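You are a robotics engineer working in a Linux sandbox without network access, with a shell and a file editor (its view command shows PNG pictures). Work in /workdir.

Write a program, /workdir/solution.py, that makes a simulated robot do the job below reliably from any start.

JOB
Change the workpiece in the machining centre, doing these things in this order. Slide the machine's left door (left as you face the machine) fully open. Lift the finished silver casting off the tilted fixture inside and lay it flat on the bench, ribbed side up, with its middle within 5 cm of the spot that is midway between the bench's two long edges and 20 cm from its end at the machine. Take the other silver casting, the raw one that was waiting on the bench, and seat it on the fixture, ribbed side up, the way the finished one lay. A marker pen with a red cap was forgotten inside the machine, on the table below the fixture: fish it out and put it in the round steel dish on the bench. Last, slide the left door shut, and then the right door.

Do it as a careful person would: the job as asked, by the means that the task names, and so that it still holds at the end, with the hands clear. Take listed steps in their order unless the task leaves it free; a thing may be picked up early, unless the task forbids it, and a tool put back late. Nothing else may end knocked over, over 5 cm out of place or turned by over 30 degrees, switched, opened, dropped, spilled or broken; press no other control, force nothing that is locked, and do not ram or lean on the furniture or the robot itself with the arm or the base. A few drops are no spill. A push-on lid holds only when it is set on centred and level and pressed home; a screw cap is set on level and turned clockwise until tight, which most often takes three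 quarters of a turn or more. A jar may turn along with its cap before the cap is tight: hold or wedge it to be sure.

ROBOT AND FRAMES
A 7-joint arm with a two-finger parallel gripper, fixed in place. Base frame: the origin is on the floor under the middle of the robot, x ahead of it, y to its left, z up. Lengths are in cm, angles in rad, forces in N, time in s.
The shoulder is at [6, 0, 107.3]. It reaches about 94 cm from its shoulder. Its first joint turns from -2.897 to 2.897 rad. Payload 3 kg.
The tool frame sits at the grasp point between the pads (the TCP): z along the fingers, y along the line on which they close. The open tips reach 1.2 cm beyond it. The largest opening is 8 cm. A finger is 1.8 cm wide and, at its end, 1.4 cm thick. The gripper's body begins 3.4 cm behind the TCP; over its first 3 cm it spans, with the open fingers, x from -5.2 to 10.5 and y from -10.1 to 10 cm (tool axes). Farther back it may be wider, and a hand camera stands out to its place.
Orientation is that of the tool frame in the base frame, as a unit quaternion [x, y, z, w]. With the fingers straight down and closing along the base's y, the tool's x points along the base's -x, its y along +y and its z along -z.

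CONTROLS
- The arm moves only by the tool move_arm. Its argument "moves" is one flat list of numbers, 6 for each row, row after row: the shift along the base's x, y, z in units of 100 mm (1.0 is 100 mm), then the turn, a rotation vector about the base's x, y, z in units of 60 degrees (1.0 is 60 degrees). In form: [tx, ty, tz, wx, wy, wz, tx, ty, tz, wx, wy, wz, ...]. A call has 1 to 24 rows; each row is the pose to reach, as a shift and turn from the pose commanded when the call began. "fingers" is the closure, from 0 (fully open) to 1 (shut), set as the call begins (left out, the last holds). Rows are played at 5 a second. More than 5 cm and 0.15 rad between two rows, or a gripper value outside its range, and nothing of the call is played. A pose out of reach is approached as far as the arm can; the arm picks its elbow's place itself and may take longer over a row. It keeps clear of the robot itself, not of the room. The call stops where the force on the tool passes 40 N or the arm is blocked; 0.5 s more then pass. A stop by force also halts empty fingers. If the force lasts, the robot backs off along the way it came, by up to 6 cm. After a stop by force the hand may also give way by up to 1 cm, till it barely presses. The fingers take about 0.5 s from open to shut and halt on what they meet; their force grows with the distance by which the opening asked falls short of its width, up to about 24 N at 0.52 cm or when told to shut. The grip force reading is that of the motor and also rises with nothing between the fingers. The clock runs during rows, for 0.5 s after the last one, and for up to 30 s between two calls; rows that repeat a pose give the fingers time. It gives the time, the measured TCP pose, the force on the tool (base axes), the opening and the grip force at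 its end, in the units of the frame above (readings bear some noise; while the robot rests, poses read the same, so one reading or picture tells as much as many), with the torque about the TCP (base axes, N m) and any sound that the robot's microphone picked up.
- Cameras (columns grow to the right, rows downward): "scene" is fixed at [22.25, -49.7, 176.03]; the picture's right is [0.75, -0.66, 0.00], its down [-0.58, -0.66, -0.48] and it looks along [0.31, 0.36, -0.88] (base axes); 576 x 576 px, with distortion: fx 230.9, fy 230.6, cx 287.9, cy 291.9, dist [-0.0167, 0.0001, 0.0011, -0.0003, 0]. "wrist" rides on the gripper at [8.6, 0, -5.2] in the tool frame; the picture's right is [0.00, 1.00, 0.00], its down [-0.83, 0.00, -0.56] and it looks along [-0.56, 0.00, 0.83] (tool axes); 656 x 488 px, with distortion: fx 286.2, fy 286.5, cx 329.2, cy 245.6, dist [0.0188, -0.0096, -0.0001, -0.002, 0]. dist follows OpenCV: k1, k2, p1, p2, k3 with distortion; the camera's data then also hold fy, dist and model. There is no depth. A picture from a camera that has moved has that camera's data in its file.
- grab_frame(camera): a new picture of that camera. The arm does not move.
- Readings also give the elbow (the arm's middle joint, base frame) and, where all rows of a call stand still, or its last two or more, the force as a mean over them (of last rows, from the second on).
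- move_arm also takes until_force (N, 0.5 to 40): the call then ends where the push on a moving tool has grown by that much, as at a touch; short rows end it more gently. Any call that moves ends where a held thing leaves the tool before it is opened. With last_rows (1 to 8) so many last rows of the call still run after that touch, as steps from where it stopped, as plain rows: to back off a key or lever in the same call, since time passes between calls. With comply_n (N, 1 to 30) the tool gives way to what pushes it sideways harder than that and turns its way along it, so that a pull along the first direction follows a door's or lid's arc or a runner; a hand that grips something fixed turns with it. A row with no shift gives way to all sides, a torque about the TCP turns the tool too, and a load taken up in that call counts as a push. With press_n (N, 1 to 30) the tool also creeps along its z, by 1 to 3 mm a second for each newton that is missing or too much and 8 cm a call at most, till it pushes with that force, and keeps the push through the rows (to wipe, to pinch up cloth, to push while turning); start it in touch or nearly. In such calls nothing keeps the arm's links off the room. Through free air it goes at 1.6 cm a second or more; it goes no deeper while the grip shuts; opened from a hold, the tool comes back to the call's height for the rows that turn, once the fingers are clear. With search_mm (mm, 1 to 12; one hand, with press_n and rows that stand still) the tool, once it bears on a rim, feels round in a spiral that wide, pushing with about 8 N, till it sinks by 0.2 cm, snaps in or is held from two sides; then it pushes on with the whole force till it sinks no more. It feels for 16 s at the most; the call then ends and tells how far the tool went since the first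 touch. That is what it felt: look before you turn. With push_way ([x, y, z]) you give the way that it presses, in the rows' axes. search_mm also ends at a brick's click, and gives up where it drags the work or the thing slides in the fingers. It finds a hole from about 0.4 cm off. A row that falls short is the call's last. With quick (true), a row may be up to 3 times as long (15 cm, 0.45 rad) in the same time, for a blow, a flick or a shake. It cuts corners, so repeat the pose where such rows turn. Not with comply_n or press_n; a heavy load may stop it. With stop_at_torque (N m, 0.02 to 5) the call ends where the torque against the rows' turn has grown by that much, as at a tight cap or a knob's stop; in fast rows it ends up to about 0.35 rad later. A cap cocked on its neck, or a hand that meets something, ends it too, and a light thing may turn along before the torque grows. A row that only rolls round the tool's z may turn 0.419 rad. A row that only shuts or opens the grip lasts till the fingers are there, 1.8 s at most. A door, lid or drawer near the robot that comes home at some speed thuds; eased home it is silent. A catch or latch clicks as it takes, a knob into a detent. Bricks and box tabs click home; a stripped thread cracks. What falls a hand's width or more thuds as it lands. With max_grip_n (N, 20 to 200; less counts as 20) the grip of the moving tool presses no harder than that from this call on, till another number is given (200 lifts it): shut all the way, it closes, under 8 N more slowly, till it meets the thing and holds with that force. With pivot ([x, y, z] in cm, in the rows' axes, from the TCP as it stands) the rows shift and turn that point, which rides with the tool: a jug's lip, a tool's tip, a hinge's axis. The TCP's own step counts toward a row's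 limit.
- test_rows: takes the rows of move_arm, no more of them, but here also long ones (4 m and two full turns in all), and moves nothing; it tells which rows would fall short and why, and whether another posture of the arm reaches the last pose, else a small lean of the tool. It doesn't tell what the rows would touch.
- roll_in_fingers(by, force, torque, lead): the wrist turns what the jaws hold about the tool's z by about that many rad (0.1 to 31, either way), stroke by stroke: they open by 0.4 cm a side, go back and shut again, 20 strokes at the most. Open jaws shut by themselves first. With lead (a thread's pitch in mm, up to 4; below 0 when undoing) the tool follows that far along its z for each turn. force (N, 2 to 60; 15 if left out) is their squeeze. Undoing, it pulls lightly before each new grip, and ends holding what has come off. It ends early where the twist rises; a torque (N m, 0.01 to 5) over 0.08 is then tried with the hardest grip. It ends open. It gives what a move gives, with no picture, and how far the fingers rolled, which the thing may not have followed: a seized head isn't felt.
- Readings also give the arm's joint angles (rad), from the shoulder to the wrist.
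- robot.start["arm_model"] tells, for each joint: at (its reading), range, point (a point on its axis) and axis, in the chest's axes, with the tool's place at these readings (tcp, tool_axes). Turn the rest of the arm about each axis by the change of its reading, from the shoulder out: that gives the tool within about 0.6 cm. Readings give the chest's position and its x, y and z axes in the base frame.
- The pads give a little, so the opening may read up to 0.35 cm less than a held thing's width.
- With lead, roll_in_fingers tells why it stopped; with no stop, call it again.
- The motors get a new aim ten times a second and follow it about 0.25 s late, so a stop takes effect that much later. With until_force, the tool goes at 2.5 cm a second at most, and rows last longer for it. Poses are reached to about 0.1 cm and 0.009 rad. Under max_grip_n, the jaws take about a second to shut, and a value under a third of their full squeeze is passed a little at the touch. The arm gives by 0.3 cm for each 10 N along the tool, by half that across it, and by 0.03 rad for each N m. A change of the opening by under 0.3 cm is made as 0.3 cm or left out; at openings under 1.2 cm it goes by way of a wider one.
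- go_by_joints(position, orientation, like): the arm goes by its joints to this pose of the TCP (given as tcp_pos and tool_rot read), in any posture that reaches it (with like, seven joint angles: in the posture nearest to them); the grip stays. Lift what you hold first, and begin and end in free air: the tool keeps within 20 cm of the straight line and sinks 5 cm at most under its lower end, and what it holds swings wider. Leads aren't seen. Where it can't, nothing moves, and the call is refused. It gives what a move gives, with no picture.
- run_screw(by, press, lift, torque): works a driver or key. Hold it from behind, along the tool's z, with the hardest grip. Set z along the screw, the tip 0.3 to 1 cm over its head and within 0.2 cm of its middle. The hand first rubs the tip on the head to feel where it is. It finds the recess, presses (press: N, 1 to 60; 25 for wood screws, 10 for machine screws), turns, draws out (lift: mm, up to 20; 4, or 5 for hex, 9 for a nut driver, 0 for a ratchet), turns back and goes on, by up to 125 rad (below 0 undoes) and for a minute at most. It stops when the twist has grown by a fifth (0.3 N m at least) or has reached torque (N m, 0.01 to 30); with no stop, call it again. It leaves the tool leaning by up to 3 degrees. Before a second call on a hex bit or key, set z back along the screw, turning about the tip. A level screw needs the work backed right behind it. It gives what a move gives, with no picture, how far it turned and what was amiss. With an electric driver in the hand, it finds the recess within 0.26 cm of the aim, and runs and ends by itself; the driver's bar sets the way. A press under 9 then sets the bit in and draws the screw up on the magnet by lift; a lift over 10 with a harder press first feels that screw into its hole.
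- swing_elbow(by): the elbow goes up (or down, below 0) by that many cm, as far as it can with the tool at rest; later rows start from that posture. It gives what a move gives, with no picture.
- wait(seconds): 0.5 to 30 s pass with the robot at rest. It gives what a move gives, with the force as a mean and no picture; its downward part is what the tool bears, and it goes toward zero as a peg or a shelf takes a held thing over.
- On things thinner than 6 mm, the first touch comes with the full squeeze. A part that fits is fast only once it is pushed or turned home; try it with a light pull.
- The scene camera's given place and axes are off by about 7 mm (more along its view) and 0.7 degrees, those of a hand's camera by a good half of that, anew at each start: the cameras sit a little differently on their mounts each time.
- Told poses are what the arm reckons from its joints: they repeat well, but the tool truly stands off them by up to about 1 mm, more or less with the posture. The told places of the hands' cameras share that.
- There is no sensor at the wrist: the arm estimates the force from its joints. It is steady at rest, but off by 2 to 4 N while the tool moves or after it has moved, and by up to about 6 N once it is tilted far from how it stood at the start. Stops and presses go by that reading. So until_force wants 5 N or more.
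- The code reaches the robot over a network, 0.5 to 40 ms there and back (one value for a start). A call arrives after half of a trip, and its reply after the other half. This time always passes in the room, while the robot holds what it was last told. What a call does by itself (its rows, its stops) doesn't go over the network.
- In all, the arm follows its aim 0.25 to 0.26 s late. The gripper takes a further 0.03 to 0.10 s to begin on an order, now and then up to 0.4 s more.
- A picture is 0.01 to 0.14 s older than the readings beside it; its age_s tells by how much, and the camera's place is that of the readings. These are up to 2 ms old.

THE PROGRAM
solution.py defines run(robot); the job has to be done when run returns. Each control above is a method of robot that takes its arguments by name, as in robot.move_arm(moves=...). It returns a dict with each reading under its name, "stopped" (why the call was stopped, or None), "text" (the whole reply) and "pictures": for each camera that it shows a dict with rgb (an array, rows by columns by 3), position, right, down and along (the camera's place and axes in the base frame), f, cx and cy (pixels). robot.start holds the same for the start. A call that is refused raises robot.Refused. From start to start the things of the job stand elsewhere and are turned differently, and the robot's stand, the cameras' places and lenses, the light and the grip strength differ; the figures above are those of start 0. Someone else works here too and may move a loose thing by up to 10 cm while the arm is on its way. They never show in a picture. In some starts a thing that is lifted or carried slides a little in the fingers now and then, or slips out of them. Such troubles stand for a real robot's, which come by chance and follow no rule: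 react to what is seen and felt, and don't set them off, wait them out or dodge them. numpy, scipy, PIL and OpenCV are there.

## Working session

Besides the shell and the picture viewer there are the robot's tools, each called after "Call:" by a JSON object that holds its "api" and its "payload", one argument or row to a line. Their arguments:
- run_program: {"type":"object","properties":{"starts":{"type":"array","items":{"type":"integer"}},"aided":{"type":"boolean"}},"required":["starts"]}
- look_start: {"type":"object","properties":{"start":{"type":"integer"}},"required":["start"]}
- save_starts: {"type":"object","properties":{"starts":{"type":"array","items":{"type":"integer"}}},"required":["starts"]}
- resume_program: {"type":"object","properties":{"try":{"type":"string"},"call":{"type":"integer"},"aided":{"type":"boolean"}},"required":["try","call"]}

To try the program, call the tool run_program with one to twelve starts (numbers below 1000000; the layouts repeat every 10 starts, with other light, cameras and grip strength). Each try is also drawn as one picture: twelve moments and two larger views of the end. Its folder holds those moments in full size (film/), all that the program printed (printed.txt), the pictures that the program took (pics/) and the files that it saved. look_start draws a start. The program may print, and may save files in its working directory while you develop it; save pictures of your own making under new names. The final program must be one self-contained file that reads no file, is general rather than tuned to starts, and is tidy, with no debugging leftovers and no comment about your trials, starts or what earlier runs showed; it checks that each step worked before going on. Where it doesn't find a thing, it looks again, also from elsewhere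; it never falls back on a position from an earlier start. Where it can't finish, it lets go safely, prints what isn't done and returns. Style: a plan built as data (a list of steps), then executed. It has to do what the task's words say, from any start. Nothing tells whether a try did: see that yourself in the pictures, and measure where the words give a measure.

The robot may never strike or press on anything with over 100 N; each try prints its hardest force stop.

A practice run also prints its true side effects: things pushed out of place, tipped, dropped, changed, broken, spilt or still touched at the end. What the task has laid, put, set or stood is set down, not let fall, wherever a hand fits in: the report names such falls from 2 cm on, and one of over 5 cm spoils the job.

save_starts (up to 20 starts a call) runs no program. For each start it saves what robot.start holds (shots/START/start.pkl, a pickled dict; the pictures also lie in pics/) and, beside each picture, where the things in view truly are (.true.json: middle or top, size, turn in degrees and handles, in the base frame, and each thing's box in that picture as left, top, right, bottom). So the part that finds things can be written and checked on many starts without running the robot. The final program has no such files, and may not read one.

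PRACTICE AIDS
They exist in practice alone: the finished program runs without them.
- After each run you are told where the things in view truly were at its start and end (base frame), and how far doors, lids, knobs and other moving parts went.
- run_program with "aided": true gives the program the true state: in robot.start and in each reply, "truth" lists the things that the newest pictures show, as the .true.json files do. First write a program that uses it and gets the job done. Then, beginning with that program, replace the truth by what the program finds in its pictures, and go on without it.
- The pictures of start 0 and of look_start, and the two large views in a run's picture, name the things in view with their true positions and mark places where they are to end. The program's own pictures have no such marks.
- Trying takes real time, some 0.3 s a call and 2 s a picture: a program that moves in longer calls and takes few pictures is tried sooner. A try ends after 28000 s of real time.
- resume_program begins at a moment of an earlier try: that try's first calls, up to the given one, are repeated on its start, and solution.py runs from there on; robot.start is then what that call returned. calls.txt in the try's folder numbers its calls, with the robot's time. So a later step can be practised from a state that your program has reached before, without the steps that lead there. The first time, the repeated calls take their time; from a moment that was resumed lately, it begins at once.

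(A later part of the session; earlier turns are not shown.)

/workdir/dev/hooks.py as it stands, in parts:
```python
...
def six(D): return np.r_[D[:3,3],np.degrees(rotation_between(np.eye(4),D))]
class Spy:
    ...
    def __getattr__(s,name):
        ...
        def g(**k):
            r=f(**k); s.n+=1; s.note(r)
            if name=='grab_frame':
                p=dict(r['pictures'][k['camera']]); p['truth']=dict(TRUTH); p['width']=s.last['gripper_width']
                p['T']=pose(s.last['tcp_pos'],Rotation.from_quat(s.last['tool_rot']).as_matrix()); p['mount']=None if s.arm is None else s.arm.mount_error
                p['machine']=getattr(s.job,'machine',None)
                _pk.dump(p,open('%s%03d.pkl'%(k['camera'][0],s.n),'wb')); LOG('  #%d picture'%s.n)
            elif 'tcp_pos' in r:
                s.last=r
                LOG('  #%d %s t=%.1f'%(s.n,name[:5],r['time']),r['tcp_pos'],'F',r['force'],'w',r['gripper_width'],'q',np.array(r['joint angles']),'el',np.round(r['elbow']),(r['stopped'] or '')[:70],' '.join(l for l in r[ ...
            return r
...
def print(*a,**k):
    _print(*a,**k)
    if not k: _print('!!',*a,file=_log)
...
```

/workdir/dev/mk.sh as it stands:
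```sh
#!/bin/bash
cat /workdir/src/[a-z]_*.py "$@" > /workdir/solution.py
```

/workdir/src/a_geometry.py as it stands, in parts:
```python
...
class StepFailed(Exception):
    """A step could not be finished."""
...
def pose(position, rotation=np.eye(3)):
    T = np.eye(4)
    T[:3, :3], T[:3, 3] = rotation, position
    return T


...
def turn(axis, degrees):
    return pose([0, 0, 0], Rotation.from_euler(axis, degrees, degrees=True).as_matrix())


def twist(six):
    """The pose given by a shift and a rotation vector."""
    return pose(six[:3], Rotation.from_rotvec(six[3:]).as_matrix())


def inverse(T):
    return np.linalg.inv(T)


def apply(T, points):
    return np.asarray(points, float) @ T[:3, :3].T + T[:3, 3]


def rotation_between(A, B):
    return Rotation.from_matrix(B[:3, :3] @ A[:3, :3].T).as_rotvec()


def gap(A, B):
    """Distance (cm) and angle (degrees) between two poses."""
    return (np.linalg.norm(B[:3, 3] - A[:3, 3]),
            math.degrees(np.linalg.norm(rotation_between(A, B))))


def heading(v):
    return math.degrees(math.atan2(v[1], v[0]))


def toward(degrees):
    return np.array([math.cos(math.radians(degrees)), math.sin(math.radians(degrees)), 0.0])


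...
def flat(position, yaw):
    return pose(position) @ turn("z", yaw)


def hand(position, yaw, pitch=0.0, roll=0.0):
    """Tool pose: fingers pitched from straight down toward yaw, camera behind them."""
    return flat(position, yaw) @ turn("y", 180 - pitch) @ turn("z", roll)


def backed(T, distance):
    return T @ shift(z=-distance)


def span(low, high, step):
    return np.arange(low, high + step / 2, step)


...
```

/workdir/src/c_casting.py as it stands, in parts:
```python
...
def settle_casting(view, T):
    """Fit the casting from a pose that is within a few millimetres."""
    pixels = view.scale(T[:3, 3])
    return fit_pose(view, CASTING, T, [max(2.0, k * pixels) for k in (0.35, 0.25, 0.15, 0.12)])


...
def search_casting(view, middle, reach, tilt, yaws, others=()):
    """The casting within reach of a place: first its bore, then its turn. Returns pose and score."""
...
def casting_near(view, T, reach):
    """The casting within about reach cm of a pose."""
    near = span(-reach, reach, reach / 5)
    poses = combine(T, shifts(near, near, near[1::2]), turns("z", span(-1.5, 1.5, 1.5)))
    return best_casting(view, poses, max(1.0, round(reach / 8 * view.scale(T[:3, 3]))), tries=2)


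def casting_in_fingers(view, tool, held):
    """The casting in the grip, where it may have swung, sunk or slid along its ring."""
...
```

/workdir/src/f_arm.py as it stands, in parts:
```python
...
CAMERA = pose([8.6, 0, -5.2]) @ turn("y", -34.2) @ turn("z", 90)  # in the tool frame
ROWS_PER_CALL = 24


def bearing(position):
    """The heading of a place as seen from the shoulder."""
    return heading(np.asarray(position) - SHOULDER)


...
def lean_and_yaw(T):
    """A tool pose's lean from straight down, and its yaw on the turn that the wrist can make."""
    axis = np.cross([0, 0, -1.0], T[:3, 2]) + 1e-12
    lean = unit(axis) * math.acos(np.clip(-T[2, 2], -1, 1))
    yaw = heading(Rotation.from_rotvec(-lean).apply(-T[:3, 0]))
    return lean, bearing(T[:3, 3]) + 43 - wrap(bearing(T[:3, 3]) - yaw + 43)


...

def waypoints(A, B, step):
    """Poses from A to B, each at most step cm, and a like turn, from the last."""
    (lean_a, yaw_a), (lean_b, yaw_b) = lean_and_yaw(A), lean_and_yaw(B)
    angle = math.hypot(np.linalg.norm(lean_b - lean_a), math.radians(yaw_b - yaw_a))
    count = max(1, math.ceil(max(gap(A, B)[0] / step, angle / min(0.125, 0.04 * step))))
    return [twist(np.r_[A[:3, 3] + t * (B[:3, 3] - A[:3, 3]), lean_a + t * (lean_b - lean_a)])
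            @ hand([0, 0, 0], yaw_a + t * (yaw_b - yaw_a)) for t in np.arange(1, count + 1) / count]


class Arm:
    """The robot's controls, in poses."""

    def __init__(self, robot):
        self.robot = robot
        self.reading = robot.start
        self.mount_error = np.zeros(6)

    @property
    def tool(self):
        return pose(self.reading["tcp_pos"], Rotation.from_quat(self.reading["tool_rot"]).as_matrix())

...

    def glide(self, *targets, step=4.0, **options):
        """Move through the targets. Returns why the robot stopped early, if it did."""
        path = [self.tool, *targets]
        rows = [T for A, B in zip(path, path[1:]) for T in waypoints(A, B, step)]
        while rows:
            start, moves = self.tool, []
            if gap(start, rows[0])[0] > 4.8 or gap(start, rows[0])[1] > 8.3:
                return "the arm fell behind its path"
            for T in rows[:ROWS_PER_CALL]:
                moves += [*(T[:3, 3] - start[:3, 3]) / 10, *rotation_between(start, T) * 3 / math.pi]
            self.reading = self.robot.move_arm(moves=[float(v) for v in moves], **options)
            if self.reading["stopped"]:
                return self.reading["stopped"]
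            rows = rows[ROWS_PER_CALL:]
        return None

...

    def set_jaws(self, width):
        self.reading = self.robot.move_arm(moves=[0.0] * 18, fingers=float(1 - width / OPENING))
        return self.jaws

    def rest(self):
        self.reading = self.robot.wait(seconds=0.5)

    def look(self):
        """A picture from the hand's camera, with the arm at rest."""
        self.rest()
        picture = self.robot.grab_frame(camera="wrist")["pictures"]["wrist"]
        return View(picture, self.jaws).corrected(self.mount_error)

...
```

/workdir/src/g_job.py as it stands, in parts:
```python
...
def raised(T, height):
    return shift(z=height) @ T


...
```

Call:
{"api": "resume_program", "payload": {
  "try": "012_start0",
  "call": 46,
  "aided": true
}}

```text
start 0: the program ran to its end; ended at 104 s after 41 calls; force stops 0; side effects: cover is still touched; cover doesn't lie flat; picture: runs/013_start0/film.png
truly, at the start (base frame, cm): left machine door middle [62.4, 6.0, 145.3], slid to 0.0 (shut 0.0, open 44.8); timing cover casting middle [78.7, -37.9, 125.5], turned -135.0 degrees; robot bench top [36.4, 105.0, 72.0], turned -135.0 degrees; raw timing cover middle [19.1, 70.1, 73.5], turned -135.0 degrees; fixture seat top [79.3, -38.6, 124.3], turned -135.0 degrees; marker pen middle [57.6, -32.3, 92.9], turned 45.0 degrees; chip dish middle [47.4, 34.6, 74.1], turned -135.0 degrees; right machine door middle [-8.3, -64.7, 145.3], slid to 44.8 (shut 0.0, open 44.8); front fixture clamp middle [61.1, -30.6, 117.7], turned to 72.0 degrees (shut 0.0, open 72.0)
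truly, at the end (base frame, cm): left machine door middle [94.1, 37.7, 145.3], slid to 44.8 (shut 0.0, open 44.8); timing cover casting middle [78.7, -37.9, 125.5], turned -135.0 degrees; robot bench top [36.4, 105.0, 72.0], turned -135.0 degrees; raw timing cover middle [19.1, 70.1, 73.5], turned -135.0 degrees; fixture seat top [79.3, -38.6, 124.3], turned -135.0 degrees; marker pen middle [57.6, -32.3, 92.9], turned 45.0 degrees; chip dish middle [47.4, 34.6, 74.1], turned -135.0 degrees; right machine door middle [-8.3, -64.7, 145.3], slid to 44.8 (shut 0.0, open 44.8); tilting fixture middle [79.9, -38.5, 116.3], turned to 35.0 degrees (shut 0.0, open 35.0); right fixture clamp middle [74.6, -50.2, 134.1], turned to 72.0 degrees (shut 0.0, open 72.0); right piston rod middle [77.9, -54.0, 129.9], slid to 1.33 (shut 0.0, open 1.3); front fixture clamp middle [61.1, -30.6, 117.7], turned to 72.0 degrees (shut 0.0, open 72.0); left fixture clamp middle [91.7, -32.4, 133.7], turned to 72.0 degrees (shut 0.0, open 72.0); front piston rod middle [62.3, -32.7, 111.7], slid to 1.33 (shut 0.0, open 1.3); left piston rod middle [95.9, -34.5, 129.2], slid to 1.33 (shut 0.0, open 1.3); spindle middle [81.9, -38.4, 151.9], turned to 0.0 degrees (shut 0.0, open 360.0)
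truly, parts that move: left machine door slides from 0 (shut) to 448 (open) mm: 0 at the start, 0 to 448 on the way, 448 at the end; right machine door slides from 0 (shut) to 448 (open) mm: 448 at the start, 448 to 448 on the way, 448 at the end; front fixture clamp turns from 0 (shut) to 72 (open) degrees: 72 at the start, 72 to 72 on the way, 72 at the end; front piston rod slides from 0 (shut) to 13 (open) mm: 13.3 at the start, 13.3 to 13.3 on the way, 13.3 at the end; right fixture clamp turns from 0 (shut) to 72 (open) degrees: 72 at the start, 72 to 72 on the way, 72 at the end; tilting fixture turns from 0 (shut) to 35 (open) degrees: 35 at the start, 35 to 35 on the way, 35 at the end; left fixture clamp turns from 0 (shut) to 72 (open) degrees: 72 at the start, 72 to 72 on the way, 72 at the end; right piston rod slides from 0 (shut) to 13 (open) mm: 13.3 at the start, 13.3 to 13.3 on the way, 13.3 at the end
start [ 2.57 -1.54  1.3 ] [ 1.13  0.17 -0.24] 2.6
True
open 2.6 [ 2.5  -1.51  0.91] [ 0.14 -1.11  2.36] 2.62
True
open 1.8 [ 2.61 -1.41  0.94] [0.49 1.09 0.45] 1.78
shut [ 2.5  -1.43  1.11] [ 0.49  0.35 -0.12] 1.32
  push [ 2.5  -1.43  1.11] [ 1.2  -2.49  2.48] 1.32
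  push [ 2.5  -1.43  1.11] [ 1.77 -4.58  5.16] 1.3
  push [ 2.51 -1.43  1.11] [ 1.13 -2.33  5.3 ] 1.3
  push [ 2.5  -1.42  1.1 ] [ 1.7  -3.45  9.37] 1.3
  push [ 2.5  -1.42  1.1 ] [ 2.05 -5.83 11.77] 1.3
  push [ 2.5  -1.42  1.1 ] [ 2.76 -8.03 14.54] 1.3
  push [ 2.5  -1.42  1.1 ] [  3.32 -10.3   16.98] 1.3
  push [ 2.49 -1.35  1.01] [  1.77 -11.11  17.3 ] 1.32
  push [ 2.47 -1.32  0.95] [  3.04 -10.48  18.94] 1.32
  push [ 2.48 -1.32  0.91] [  2.55 -13.55  21.08] 1.32
  push [ 2.47 -1.31  0.91] [  0.71 -11.42  22.65] 1.32
  push [ 2.47 -1.31  0.91] [  1.63 -13.74  24.15] 1.32
  push [ 2.47 -1.31  0.91] [  1.63 -15.25  27.16] 1.32
  push [ 2.47 -1.31  0.91] [  2.26 -17.8   29.8 ] 1.32
  push [ 2.47 -1.31  0.91] [  3.18 -19.72  32.85] 1.32
```

```bash
cd /workdir && python3 - <<'EOF'
p='/workdir/src/f_arm.py'; s=open(p).read()
i=s.index('def waypoints'); j=s.index('class Arm')
s=s[:i]+'''def between(A, B, t):
    """The pose a share t of the way from A to B."""
    (lean_a, yaw_a), (lean_b, yaw_b) = lean_and_yaw(A), lean_and_yaw(B)
    place, lean = A[:3, 3] + t * (B[:3, 3] - A[:3, 3]), lean_a + t * (lean_b - lean_a)
    return twist(np.r_[place, lean]) @ hand([0, 0, 0], yaw_a + t * (yaw_b - yaw_a))


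def rows_needed(A, B, step):
    """How many rows lead from A to B at step cm, and a like turn, a row."""
    angle = 8 * math.radians(gap(A, between(A, B, 1 / 8))[1])
    return max(gap(A, B)[0] / step, angle / min(0.125, 0.04 * step))


def eased(count):
    """Shares of a way, row by row, that start and end slowly."""
    speeds = np.minimum(1, np.minimum(np.arange(1, count + 1), np.arange(count, 0, -1)) / RAMP)
    return np.cumsum(speeds) / speeds.sum()


'''+s[j:]
s=s.replace("ROWS_PER_CALL = 24\n","ROWS_PER_CALL, RAMP = 24, 5\n")
i=s.index('    def glide'); j=s.index('    def set_jaws')
s=s[:i]+'''    def play(self, rows, **options):
        start, moves = self.tool, []
        for T in rows:
            moves += [*(T[:3, 3] - start[:3, 3]) / 10, *rotation_between(start, T) * 3 / math.pi]
        self.reading = self.robot.move_arm(moves=[float(v) for v in moves], **options)
        return self.reading["stopped"]

    def move(self, target, step=4.0):
        """Move smoothly through free air and check that the hand got there."""
        step = min(step, self.top_step)
        calls = math.ceil(rows_needed(self.tool, target, step) / (ROWS_PER_CALL - RAMP) + 1e-6)
        for left in range(calls, 0, -1):
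            start, end = self.tool, between(self.tool, target, 1 / left)
            count = min(math.ceil(rows_needed(start, end, step)) + RAMP - 1, ROWS_PER_CALL)
            stopped = self.play([between(start, end, t) for t in eased(count)])
            distance, angle = gap(self.tool, end)
            if stopped or distance > 1.8 or angle > 5:
                raise StepFailed(stopped or "the arm fell short of a pose")

    def feel(self, target, force, step=0.4):
        """Move slowly, up to a touch. Tells whether there was one."""
        start = self.tool
        count = int(np.clip(math.ceil(rows_needed(start, target, step)), 1, ROWS_PER_CALL))
        rows = [between(start, target, (i + 1) / count) for i in range(count)]
        return bool(self.play(rows, until_force=force))

'''+s[j:]
s=s.replace("        self.mount_error = np.zeros(6)\n","        self.mount_error = np.zeros(6)\n        self.top_step = 4.0\n")
open(p,'w').write(s)
p='/workdir/dev/hooks.py'; s=open(p).read()
s=s.replace("'w',r['gripper_width'],'q',np.array(r['joint angles']),'el',np.round(r['elbow']),(r['stopped'] or '')[:70]","'w',r['gripper_width'],r['grasp_force'],'q',np.round(r['joint angles'],1),(r['stopped'] or '')[11:50]")
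open(p,'w').write(s)
EOF
cd dev; cat > e9.py <<'EOF'
def run(robot):
    robot=Spy(robot); a=Arm(robot); robot.arm=a; a.mount_error=np.array([0.33,-0.47,-0.74,0,0,0])
    C=flat([19.1,70.1,73.5],-135); a.set_jaws(2.6)
    for e,angles in ((0,(10,20,30,35,40,45,50,0)),(0,(-10,-20,-30,-35,-40,-45,-50,0))):
        G=hand([2.54,-1.41+e,0.9],264.5)
        a.top_step=4; a.move(backed(C@G,9)); v=a.look(); C,_=search_casting(v,C[:3,3],5,0,heading(C[:3,0])+span(-21,21,3)); C,q=casting_near(v,C,0.8); a.move(backed(C@G,2.6)); C,q=settle_casting(a.look(),C)
        a.feel(backed(C@G,-0.6),8,0.3); a.rest()
        if e==0: a.reading=robot.move_arm(moves=[0.]*24,fingers=1.0,max_grip_n=80)
        a.set_jaws(0); T0=a.tool; held=h0=inverse(T0)@C; print('grip',apply(inverse(C),T0[:3,3]),a.jaws,a.reading['grasp_force'])
        a.top_step=1.5; a.move(raised(T0,3),0.5); up=raised(pose(-8*toward(bearing(T0[:3,3])))@T0,18); a.move(up)
        for ang in (0,)+angles:
            a.move(up@turn('y',ang)); v=a.look(); T,q=settle_casting(v,a.tool@held)
            if q<0.6: T,q=casting_in_fingers(v,a.tool,held)
            held=inverse(a.tool)@T; print(ang,'slope',round(math.degrees(math.asin(T[2,1])),1),six(held@inverse(h0)),round(q,2),a.jaws)
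            if a.jaws<0.8: return
        C=flat([19.1,70.1,73.5],-135); a.move(raised(C@inverse(held),3)); a.feel(raised(C@inverse(held),-1),14); a.set_jaws(2.6); a.move(raised(a.tool,5))
EOF
./mk.sh hooks.py e9.py
```

```text
(no output)
```

Call:
{"api": "resume_program", "payload": {
  "try": "012_start0",
  "call": 34
}}

```text
start 0: the program ran to its end; ended at 165 s after 87 calls; force stops 0; side effects: cover doesn't lie flat; picture: runs/014_start0/film.png
truly, at the start (base frame, cm): left machine door middle [62.4, 6.0, 145.3], slid to 0.0 (shut 0.0, open 44.8); timing cover casting middle [78.7, -37.9, 125.5], turned -135.0 degrees; robot bench top [36.4, 105.0, 72.0], turned -135.0 degrees; raw timing cover middle [19.1, 70.1, 73.5], turned -135.0 degrees; fixture seat top [79.3, -38.6, 124.3], turned -135.0 degrees; marker pen middle [57.6, -32.3, 92.9], turned 45.0 degrees; chip dish middle [47.4, 34.6, 74.1], turned -135.0 degrees; right machine door middle [-8.3, -64.7, 145.3], slid to 44.8 (shut 0.0, open 44.8); front fixture clamp middle [61.1, -30.6, 117.7], turned to 72.0 degrees (shut 0.0, open 72.0)
truly, at the end (base frame, cm): left machine door middle [94.1, 37.7, 145.3], slid to 44.8 (shut 0.0, open 44.8); timing cover casting middle [78.7, -37.9, 125.5], turned -135.0 degrees; robot bench top [36.4, 105.0, 72.0], turned -135.0 degrees; raw timing cover middle [19.2, 70.1, 73.5], turned -135.0 degrees; fixture seat top [79.3, -38.6, 124.3], turned -135.0 degrees; marker pen middle [57.6, -32.3, 92.9], turned 45.0 degrees; chip dish middle [47.4, 34.6, 74.1], turned -135.0 degrees; right machine door middle [-8.3, -64.7, 145.3], slid to 44.8 (shut 0.0, open 44.8); memory stick middle [14.5, 96.5, 72.4], turned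 -60.0 degrees; plug gauge middle [7.1, 107.5, 77.7], turned -45.0 degrees
truly, parts that move: left machine door slides from 0 (shut) to 448 (open) mm: 0 at the start, 0 to 448 on the way, 448 at the end; right machine door slides from 0 (shut) to 448 (open) mm: 448 at the start, 448 to 448 on the way, 448 at the end; front fixture clamp turns from 0 (shut) to 72 (open) degrees: 72 at the start, 72 to 72 on the way, 72 at the end; front piston rod slides from 0 (shut) to 13 (open) mm: 13.3 at the start, 13.3 to 13.3 on the way, 13.3 at the end
grip [ 2.51 -1.38  0.85] 1.3 23.9
0 slope 0.2 [-0.01 -0.01 -0.03 -0.37  0.12 -0.53] 0.73 1.3
10 slope 9.8 [-0.02 -0.02  0.   -0.19  0.15 -0.52] 0.72 1.3
20 slope 19.7 [ 0.03  0.   -0.01 -0.36  0.16 -0.71] 0.72 1.3
30 slope 29.8 [-0.01 -0.03 -0.03 -0.27  0.07 -0.7 ] 0.71 1.28
35 slope 34.9 [-0.   -0.02  0.01 -0.29  0.18 -0.84] 0.7 1.28
40 slope 39.5 [ 0.03 -0.05 -0.01 -0.42  0.07 -0.78] 0.72 1.3
45 slope 44.6 [ 0.02 -0.02 -0.   -0.31  0.03 -0.99] 0.74 1.3
50 slope 48.7 [ 0.03 -0.02 -0.02 -0.44 -0.46 -1.35] 0.74 1.3
0 slope 0.4 [ 0.   -0.01  0.01 -0.27  0.22 -0.65] 0.75 1.28
grip [ 2.55 -1.39  0.84] 1.32 24.3
0 slope -0.1 [ 0.01  0.03  0.06 -0.39  0.03 -1.5 ] 0.76 1.28
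-10 slope -9.4 [ 0.04  0.02  0.01 -0.42  0.41 -1.38] 0.71 1.28
-20 slope -19.3 [ 0.05  0.    0.02 -0.4   0.69 -1.45] 0.74 1.28
-30 slope -28.6 [ 0.01  0.03  0.07 -0.31  1.03 -1.43] 0.73 1.28
-35 slope -33.8 [ 0.01  0.02  0.05 -0.38  1.19 -1.36] 0.74 1.28
-40 slope -38.5 [ 0.05  0.03  0.08 -0.37  1.31 -1.42] 0.75 1.28
-45 slope -43.2 [ 0.05  0.04  0.06 -0.38  1.33 -1.52] 0.73 1.28
-50 slope -48.3 [ 0.02  0.03  0.05 -0.3   1.46 -1.45] 0.72 1.28
0 slope 2.0 [ 0.04  0.02  0.06 -0.48  2.15 -1.7 ] 0.73 1.28
```

```bash
cd /workdir; ls; ls src dev runs | head -100; wc -l src/*.py; cat dev/mk.sh; cat dev/hooks.py
```

```text
dev
pics
runs
shots
solution.py
src
start0
v
dev:
base.py
cal.pkl
cal0.pkl
e1.py
e2.py
e3.py
e4.py
e5.py
e6.py
e7.py
e8.py
e9.py
hooks.py
lib.py
mk.sh
sheet.py
t1.py
t10.py
t11.py
t12.py
t13.py
t14.py
t15.py
t2.py
t3.py
t4.py
t5.py
t6.py
t7.py
t8.py
t9.py

runs:
002_start1
003_start0
004_start0
005_start0
006_start0
007_start0
009_start2
010_start11
010_start14
010_start18
010_start5
011_start18
012_start0
013_start0
014_start0

src:
a_geometry.py
b_vision.py
c_casting.py
d_machine.py
e_bench.py
f_arm.py
g_job.py
  111 src/a_geometry.py
  154 src/b_vision.py
   96 src/c_casting.py
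   74 src/d_machine.py
   98 src/e_bench.py
  139 src/f_arm.py
  503 src/g_job.py
 1175 total
#!/bin/bash
cat /workdir/src/[a-z]_*.py "$@" > /workdir/solution.py

# ======== development hooks (not part of the final program)
import pickle as _pk, time as _tm
np.set_printoptions(precision=2,suppress=True,linewidth=200)
TRUTH={}
_log=open('log.txt','w',buffering=1)
def LOG(*a): print(*a,file=_log)
def six(D): return np.r_[D[:3,3],np.degrees(rotation_between(np.eye(4),D))]
class Spy:
    def __init__(s,r): s.r=r; s.start=r.start; s.Refused=r.Refused; s.n=0; s.arm=None; s.job=None; s.last=r.start; s.note(r.start)
    def note(s,r):
        for t in r.get('truth') or []:
            o=TRUTH.get(t['name'])
            if o and 'centre' in t and t['name'] in ('raw timing cover','marker pen','chip dish','timing cover casting') and (np.linalg.norm(np.subtract(o['centre'],t['centre']))>0.15): LOG('      truth:',t['name'],t['centre'],t.get('yaw'),t.get('tilt'))
            TRUTH[t['name']]=t
    def __getattr__(s,name):
        f=getattr(s.r,name)
        def g(**k):
            r=f(**k); s.n+=1; s.note(r)
            if name=='grab_frame':
                p=dict(r['pictures'][k['camera']]); p['truth']=dict(TRUTH); p['width']=s.last['gripper_width']
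                p['T']=pose(s.last['tcp_pos'],Rotation.from_quat(s.last['tool_rot']).as_matrix()); p['mount']=None if s.arm is None else s.arm.mount_error
                p['machine']=getattr(s.job,'machine',None)
                _pk.dump(p,open('%s%03d.pkl'%(k['camera'][0],s.n),'wb')); LOG('  #%d picture'%s.n)
            elif 'tcp_pos' in r:
                s.last=r
                LOG('  #%d %s t=%.1f'%(s.n,name[:5],r['time']),r['tcp_pos'],'F',r['force'],'w',r['gripper_width'],r['grasp_force'],'q',np.round(r['joint angles'],1),(r['stopped'] or '')[11:50],' '.join(l for l in r['text'].split('\n') if 'sound' in l or 'heard' in l))
            return r
        return g
def _fmt(x):
    if isinstance(x,np.ndarray) and x.shape==(4,4): return 'T%s yaw %.1f tilt %.1f'%(x[:3,3],heading(x[:3,0]),math.degrees(math.acos(min(1,abs(x[2,2])))))
    if isinstance(x,tuple): return ' | '.join(_fmt(y) for y in x)
    if isinstance(x,(float,np.floating)): return '%.2f'%x
    return str(x)[:80]
_depth=[0]
def _logged(f,name):
    def g(*a,**k):
        _depth[0]+=1
        try: r=f(*a,**k)
        finally: _depth[0]-=1
        if _depth[0]==0: LOG('    >',name,_fmt(r))
        return r
    return g
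for _n in 'settle_casting search_casting casting_near casting_in_fingers survey find_door find_bench find_dish find_pen pen_in_fingers'.split(): globals()[_n]=_logged(globals()[_n],_n)
for _n in ('landing','pen_grip'): setattr(Job,_n,_logged(getattr(Job,_n),_n))
_init=Job.__init__
def _init2(self,robot): _init(self,robot); robot.arm=self.arm; robot.job=self
Job.__init__=_init2
_perform=perform
def perform(job,step,refused):
    LOG('==',step.what); return _perform(job,step,refused)
_print=print
def print(*a,**k):
    _print(*a,**k)
    if not k: _print('!!',*a,file=_log)
_run=run
def run(robot): _run(Spy(robot))
```

```bash
cd /workdir; cat src/a_geometry.py src/b_vision.py src/c_casting.py
```

```text
"""Change the workpiece in the machining centre.

The job is the list of steps in PLAN, at the end of this file. Lengths are in cm
and poses are 4 x 4 matrices. The program knows the shapes of the machine and of
the castings; where anything stands is measured with the cameras.
"""
import collections
import itertools
import math

import cv2
import numpy as np
from scipy.ndimage import maximum_filter
from scipy.optimize import least_squares
from scipy.spatial.transform import Rotation


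class StepFailed(Exception):
    """A step could not be finished."""


# ------------------------------------------------------------------ geometry

def unit(v):
    v = np.asarray(v, float)
    return v / np.linalg.norm(v, axis=-1, keepdims=True)


def pose(position, rotation=np.eye(3)):
    T = np.eye(4)
    T[:3, :3], T[:3, 3] = rotation, position
    return T


def shift(x=0.0, y=0.0, z=0.0):
    return pose([x, y, z])


def turn(axis, degrees):
    return pose([0, 0, 0], Rotation.from_euler(axis, degrees, degrees=True).as_matrix())


def twist(six):
    """The pose given by a shift and a rotation vector."""
    return pose(six[:3], Rotation.from_rotvec(six[3:]).as_matrix())


def inverse(T):
    return np.linalg.inv(T)


def apply(T, points):
    return np.asarray(points, float) @ T[:3, :3].T + T[:3, 3]


def rotation_between(A, B):
    return Rotation.from_matrix(B[:3, :3] @ A[:3, :3].T).as_rotvec()


def gap(A, B):
    """Distance (cm) and angle (degrees) between two poses."""
    return (np.linalg.norm(B[:3, 3] - A[:3, 3]),
            math.degrees(np.linalg.norm(rotation_between(A, B))))


def heading(v):
    return math.degrees(math.atan2(v[1], v[0]))


def toward(degrees):
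    return np.array([math.cos(math.radians(degrees)), math.sin(math.radians(degrees)), 0.0])


def wrap(degrees):
    return (degrees + 180) % 360 - 180


def flat(position, yaw):
    return pose(position) @ turn("z", yaw)


def hand(position, yaw, pitch=0.0, roll=0.0):
    """Tool pose: fingers pitched from straight down toward yaw, camera behind them."""
    return flat(position, yaw) @ turn("y", 180 - pitch) @ turn("z", roll)


def backed(T, distance):
    return T @ shift(z=-distance)


def span(low, high, step):
    return np.arange(low, high + step / 2, step)


def shifts(xs, ys, zs=(0.0,)):
    poses = np.tile(np.eye(4), (len(xs) * len(ys) * len(zs), 1, 1))
    poses[:, :3, 3] = list(itertools.product(xs, ys, zs))
    return poses


def turns(axis, angles):
    return np.array([turn(axis, a) for a in angles])


def combine(*sets):
    """All products of one pose from each set."""
    poses = np.eye(4)[None]
    for more in sets:
        poses = (poses[:, None] @ np.reshape(more, (1, -1, 4, 4))).reshape(-1, 4, 4)
    return poses


# -------------------------------------------------------------------- vision
# A shape is an array of points on a thing's edges: x, y, z and the edge's direction.

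def circle(x, y, z, radius, spacing):
    a = np.linspace(0, 2 * math.pi, max(8, round(2 * math.pi * radius / spacing)), endpoint=False)
    cos, sin = np.cos(a), np.sin(a)
    return np.c_[x + radius * cos, y + radius * sin, z + 0 * a, -sin, cos, 0 * a]


def line(a, b, spacing):
    a, b = np.array(a, float), np.array(b, float)
    count = max(1, round(np.linalg.norm(b - a) / spacing))
    t = (np.arange(count)[:, None] + 0.5) / count
    return np.c_[a + t * (b - a), np.tile(unit(b - a), (count, 1))]


class View:
    """A picture with its camera."""

    def __init__(self, picture, jaws=None):
        self.rgb = np.asarray(picture["rgb"], np.float32)
        self.grey = np.log(self.rgb.mean(axis=2) + 12)
        axes = np.column_stack([picture[k] for k in ("right", "down", "along")])
        self.told = pose(picture["position"], Rotation.from_matrix(axes).as_matrix())
        self.place = self.told
        self.focal = np.array([picture["f"], picture.get("fy", picture["f"])])
        self.middle = np.array([picture["cx"], picture["cy"]])
        self.dist = np.array(picture.get("dist", [0] * 5), float)
        self.free = np.zeros(self.grey.shape, np.uint8)
        self.free[3:-3, 3:-3] = 1
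        if jaws is not None:
            self.hide_fingers(jaws)
        self.fields = {}

    def hide_fingers(self, jaws):
        for side in (-1, 1):
            outline = [(jaws * 14 - 22, 334), (jaws * 14 + 62, 334), (jaws * 25 + 135, 488),
                       (jaws * 22, 488), (jaws * 14 - 18, 420)]
            corners = [(self.middle[0] + side * x, y) for x, y in outline]
            cv2.fillPoly(self.free, [np.int32(corners)], 0)

    def corrected(self, mount_error):
        self.place = self.told @ twist(mount_error)
        return self

    def project(self, points):
        c = (points - self.place[:3, 3]) @ self.place[:3, :3]
        depth = np.maximum(c[..., 2], 1e-3)
        x, y = np.clip(c[..., 0] / depth, -2, 2), np.clip(c[..., 1] / depth, -2, 2)
        k1, k2, p1, p2, k3 = self.dist
        r = x * x + y * y
        g = 1 + r * (k1 + r * (k2 + r * k3))
        return self.middle + self.focal * np.stack(
            [x * g + 2 * p1 * x * y + p2 * (r + 2 * x * x),
             y * g + p1 * (r + 2 * y * y) + 2 * p2 * x * y], axis=-1)

    def cast(self, pixel, height):
        """The point at a height that a pixel shows, leaving distortion aside."""
        ray = self.place[:3, :3] @ np.append((pixel - self.middle) / self.focal, 1)
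        return self.place[:3, 3] + ray * (height - self.place[2, 3]) / min(ray[2], -1e-3)

    def scale(self, point):
        """Pixels per cm at a point."""
        return self.focal[0] / np.linalg.norm(point - self.place[:3, 3])

    @staticmethod
    def sample(image, pixels):
        at = pixels.reshape(-1, 2).astype(np.float32)
        rows = np.pad(at, ((0, -len(at) % 1024), (0, 0))).reshape(-1, 1024, 2)
        values = cv2.remap(image, rows, None, cv2.INTER_LINEAR).reshape(rows.size // 2, -1)
        return values[:len(at)].reshape(pixels.shape[:-1] + image.shape[2:])

    def sees(self, pixels):
        return self.sample(self.free, pixels) > 0

    def edges_at(self, poses, shape):
        """Where a shape's edge points fall in the picture, and their normals there."""
        R, t = poses[..., :3, :3], poses[..., None, :3, 3]
        points = shape[:, :3] @ np.swapaxes(R, -1, -2) + t
        tangents = shape[:, 3:] @ np.swapaxes(R, -1, -2)
        pixels = self.project(points)
        along = self.project(points + 0.02 * tangents) - pixels + 1e-9
        return pixels, unit(along[..., ::-1] * [1, -1])

    def edge_field(self, blur):
        """Strength and doubled direction of the edges, so that their sign does not count."""
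        if blur not in self.fields:
            smooth = cv2.GaussianBlur(self.grey, (0, 0), max(0.7, blur / 2))
            gx, gy = (cv2.Sobel(smooth, -1, dx, 1 - dx, scale=1 / 8) for dx in (1, 0))
            norm = gx * gx + gy * gy + (0.03 / max(1, blur / 2)) ** 2
            field = np.dstack([gx * gx - gy * gy, 2 * gx * gy]) / norm[..., None]
            self.fields[blur] = cv2.GaussianBlur(field * self.free[..., None], (0, 0), blur)
        return self.fields[blur]

    def match(self, poses, shape, blur):
        """How well the picture's edges bear out the shape at each pose (up to 1)."""
        scores = []
        for some in np.array_split(poses, 1 + len(poses) * len(shape) // 200000):
            pixels, n = self.edges_at(some, shape)
            field = self.sample(self.edge_field(blur), pixels)
            agree = (field[..., 0] * (n[..., 0] ** 2 - n[..., 1] ** 2)
                     + field[..., 1] * 2 * n[..., 0] * n[..., 1])
            scores.append(agree.mean(axis=1))
        return np.concatenate(scores)

    def measure(self, T, shape, reach):
        """The nearest clear edge, within reach pixels, for each of the shape's points."""
        pixels, n = self.edges_at(T, shape)
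        seen = self.sees(pixels)
        steps = span(-reach - 1, reach + 1, 0.5)
        across = pixels[:, None] + steps[:, None] * n[:, None]
        along = (n[:, ::-1] * [1, -1])[:, None]
        profile = sum(self.sample(self.grey, across + k * along) for k in (-1, 0, 1)) / 3
        slope = np.abs(profile[:, 2:] - profile[:, :-2])
        peak = (slope[:, 1:-1] >= slope[:, :-2]) & (slope[:, 1:-1] > slope[:, 2:])
        merit = np.sqrt(slope[:, 1:-1]) * peak * np.exp(-(steps[2:-2] / reach) ** 2)
        best, i = merit.argmax(axis=1) + 1, np.arange(len(pixels))
        left, top, right = slope[i, best - 1], slope[i, best], slope[i, best + 1]
        offset = steps[best + 1] + 0.25 * (right - left) / np.maximum(2 * top - left - right, 1e-6)
        found = seen & (merit.max(axis=1) > 0) & (top > 0.035)
        return shape[found, :3], (pixels + offset[:, None] * n)[found], n[found], seen.sum()

    def misfit(self, T, measured):
        points, pixels, normals, _ = measured
        return ((self.project(apply(T, points)) - pixels) * normals).sum(axis=1)

    def share(self, T, measured, tolerance):
        """The share of the points in view that lie on an edge."""
        return (np.abs(self.misfit(T, measured)) < tolerance).sum() / max(measured[3], 1)


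def peaks(scores, count):
    """Indices of the best local maxima of a grid of scores."""
    tops = np.flatnonzero(scores == maximum_filter(scores, 5))
    return tops[np.argsort(-scores.ravel()[tops])[:count]]


def away_from(poses, others):
    """Which of the poses lie well away from all the others."""
    return np.all([np.linalg.norm(poses[:, :3, 3] - T[:3, 3], axis=1) > 12 for T in others], axis=0)


def fit_pose(view, shape, T, reaches):
    """Draw a pose onto the picture's edges. Returns it and the share of points that fit."""
    for reach in reaches:
        measured = view.measure(T, shape, reach)
        if len(measured[0]) < 40:
            return T, 0.0
        step = least_squares(lambda s: view.misfit(T @ twist(s), measured), np.zeros(6),
                             loss="cauchy", f_scale=reach / 4, x_scale=[1, 1, 1, 0.1, 0.1, 0.1])
        T = T @ twist(step.x)
    return T, view.share(T, measured, reach / 3)


# --------------------------------------------------------------- the casting
# Its frame lies at the middle of its bounding box, with z out of the ribbed side.

HALF_THICKNESS = 1.5
BORE = (-1.91, -0.98)
OUTLINE = np.array([
    (-2.36, 16.16), (-0.34, 16.16), (0.66, 12.03), (8.39, 6.01), (13.44, 4.88), (17.89, -2.76),
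    (17.87, -6.44), (14.95, -8.42), (8.07, -9.96), (8.07, -13.93), (3.6, -16.25), (-0.86, -16.25),
    (-2.65, -12.58), (-8.69, -7.59), (-13.75, -4.96), (-17.86, -4.55)])
BOLT_HOLES = [
    (-1.23, 14.82), (-0.02, 10.83), (4.09, 7.83), (7.9, 4.75), (12.59, 3.73), (16.6, -4.35),
    (14.9, -7.04), (7.0, -9.27), (6.7, -13.17), (3.11, -10.79), (-1.52, -11.81), (-7.74, -6.71),
    (-15.87, -3.61), (-11.36, 2.0), (-6.43, 8.81), (8.91, -3.96)]
BORE_RINGS = [(3.9, 1.45), (5.01, 1.48), (7.89, 1.08), (8.41, 0.88)]  # radius, z
CUPS = [  # x, y, z, radii
    (12.31, -0.96, 1.26, (2.78, 3.3)), (1.08, -14.02, 1.31, (1.02, 1.64)),
    (-0.71, -10.48, 0.65, (0.53, 1.02))]
RIBS = [  # from, to, z, half width
    ((6.0, -5.16), (15.5, -4.97), 1.03, 0.27), ((6.0, -7.02), (13.5, -7.31), 0.42, 0.15),
    ((4.15, -8.31), (5.03, -14.31), 0.84, 0.15),
    *[(BORE + 5.3 * toward(a)[:2], BORE + 7.2 * toward(a)[:2], 0.62, 0.15)
      for a in 17.25 + 45 * np.arange(8)]]


def wall_edges(a, b, z, offsets, spacing):
    a, b = np.append(a, z), np.append(b, z)
    normal = np.cross([0, 0, 1.0], unit(b - a))
    return [line(a + d * normal, b + d * normal, spacing) for d in offsets]


def casting_shape(spacing):
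    parts = [circle(*BORE, z, r, spacing) for r, z in BORE_RINGS]
    parts += [circle(x, y, 1.24, r, spacing * 0.6) for x, y in BOLT_HOLES for r in (0.34, 0.91)]
    parts += [circle(x, y, z, r, spacing) for x, y, z, radii in CUPS for r in radii]
    for a, b in zip(OUTLINE, np.roll(OUTLINE, -1, axis=0)):
        parts += wall_edges(a, b, 1.21, (0, -0.65), spacing)
    for a, b, z, half in RIBS:
        parts += wall_edges(a, b, z, (-half, half), spacing)
    return np.vstack(parts)


CASTING = casting_shape(0.45)
CASTING_SPARSE = CASTING[::4]
BORE_ONLY = np.vstack([circle(0, 0, z, r, 1.5) for r, z in BORE_RINGS])
FROM_BORE = shift(-BORE[0], -BORE[1])
RIM = np.vstack([line((*a, 0), (*b, 0), 1.0)[:, :3]
                 for a, b in zip(OUTLINE, np.roll(OUTLINE, -1, axis=0))])


def settle_casting(view, T):
    """Fit the casting from a pose that is within a few millimetres."""
    pixels = view.scale(T[:3, 3])
    return fit_pose(view, CASTING, T, [max(2.0, k * pixels) for k in (0.35, 0.25, 0.15, 0.12)])


def best_casting(view, poses, blur, tries=4):
    """Fit the casting from the few poses that the picture bears out best."""
    order = np.argsort(-view.match(poses, CASTING_SPARSE, blur))
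    return max((settle_casting(view, poses[i]) for i in order[:tries]), key=lambda fit: fit[1])


def search_casting(view, middle, reach, tilt, yaws, others=()):
    """The casting within reach of a place: first its bore, then its turn. Returns pose and score."""
    lean = turn("x", tilt)
    area = span(-reach, reach, 0.6)
    places = pose(middle) @ shifts(area, area, [apply(lean, [*BORE, 0])[2]])
    slopes = np.arange(yaws[0] + 10, yaws[-1], 20) if tilt else [0]
    scores = np.max([view.match(places @ turn("z", a) @ lean, BORE_ONLY, 1.5) for a in slopes], 0)
    bores = places[peaks((scores * away_from(places, others)).reshape(len(area), -1), 8)]
    poses = combine(bores, turns("z", yaws), lean @ FROM_BORE)
    found = []
    for T in poses[np.argsort(-view.match(poses, CASTING_SPARSE, 1.5))[:5]]:
        near = span(-0.6, 0.6, 0.3)
        close = combine(pose(T[:3, 3]), shifts(near, near), turns("z", span(-2, 2, 1)),
                        pose([0, 0, 0], T[:3, :3]))
        scores = view.match(close, CASTING, 0.7)
        found.append((close[scores.argmax()], scores.max()))
    return max(found, key=lambda fit: fit[1])


def casting_near(view, T, reach):
    """The casting within about reach cm of a pose."""
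    near = span(-reach, reach, reach / 5)
    poses = combine(T, shifts(near, near, near[1::2]), turns("z", span(-1.5, 1.5, 1.5)))
    return best_casting(view, poses, max(1.0, round(reach / 8 * view.scale(T[:3, 3]))), tries=2)


def casting_in_fingers(view, tool, held):
    """The casting in the grip, where it may have swung, sunk or slid along its ring."""
    swings = combine(turns("y", span(-24, 24, 2)), turns("x", span(-6, 6, 3)),
                     turns("z", span(-3, 3, 3)), shifts([0], [0], span(-0.3, 0.9, 0.3)))
    along_ring = combine(inverse(FROM_BORE), turns("z", span(-15, 15, 3)), FROM_BORE)
    return best_casting(view, combine(tool, swings, held, along_ring), 6.0)
```

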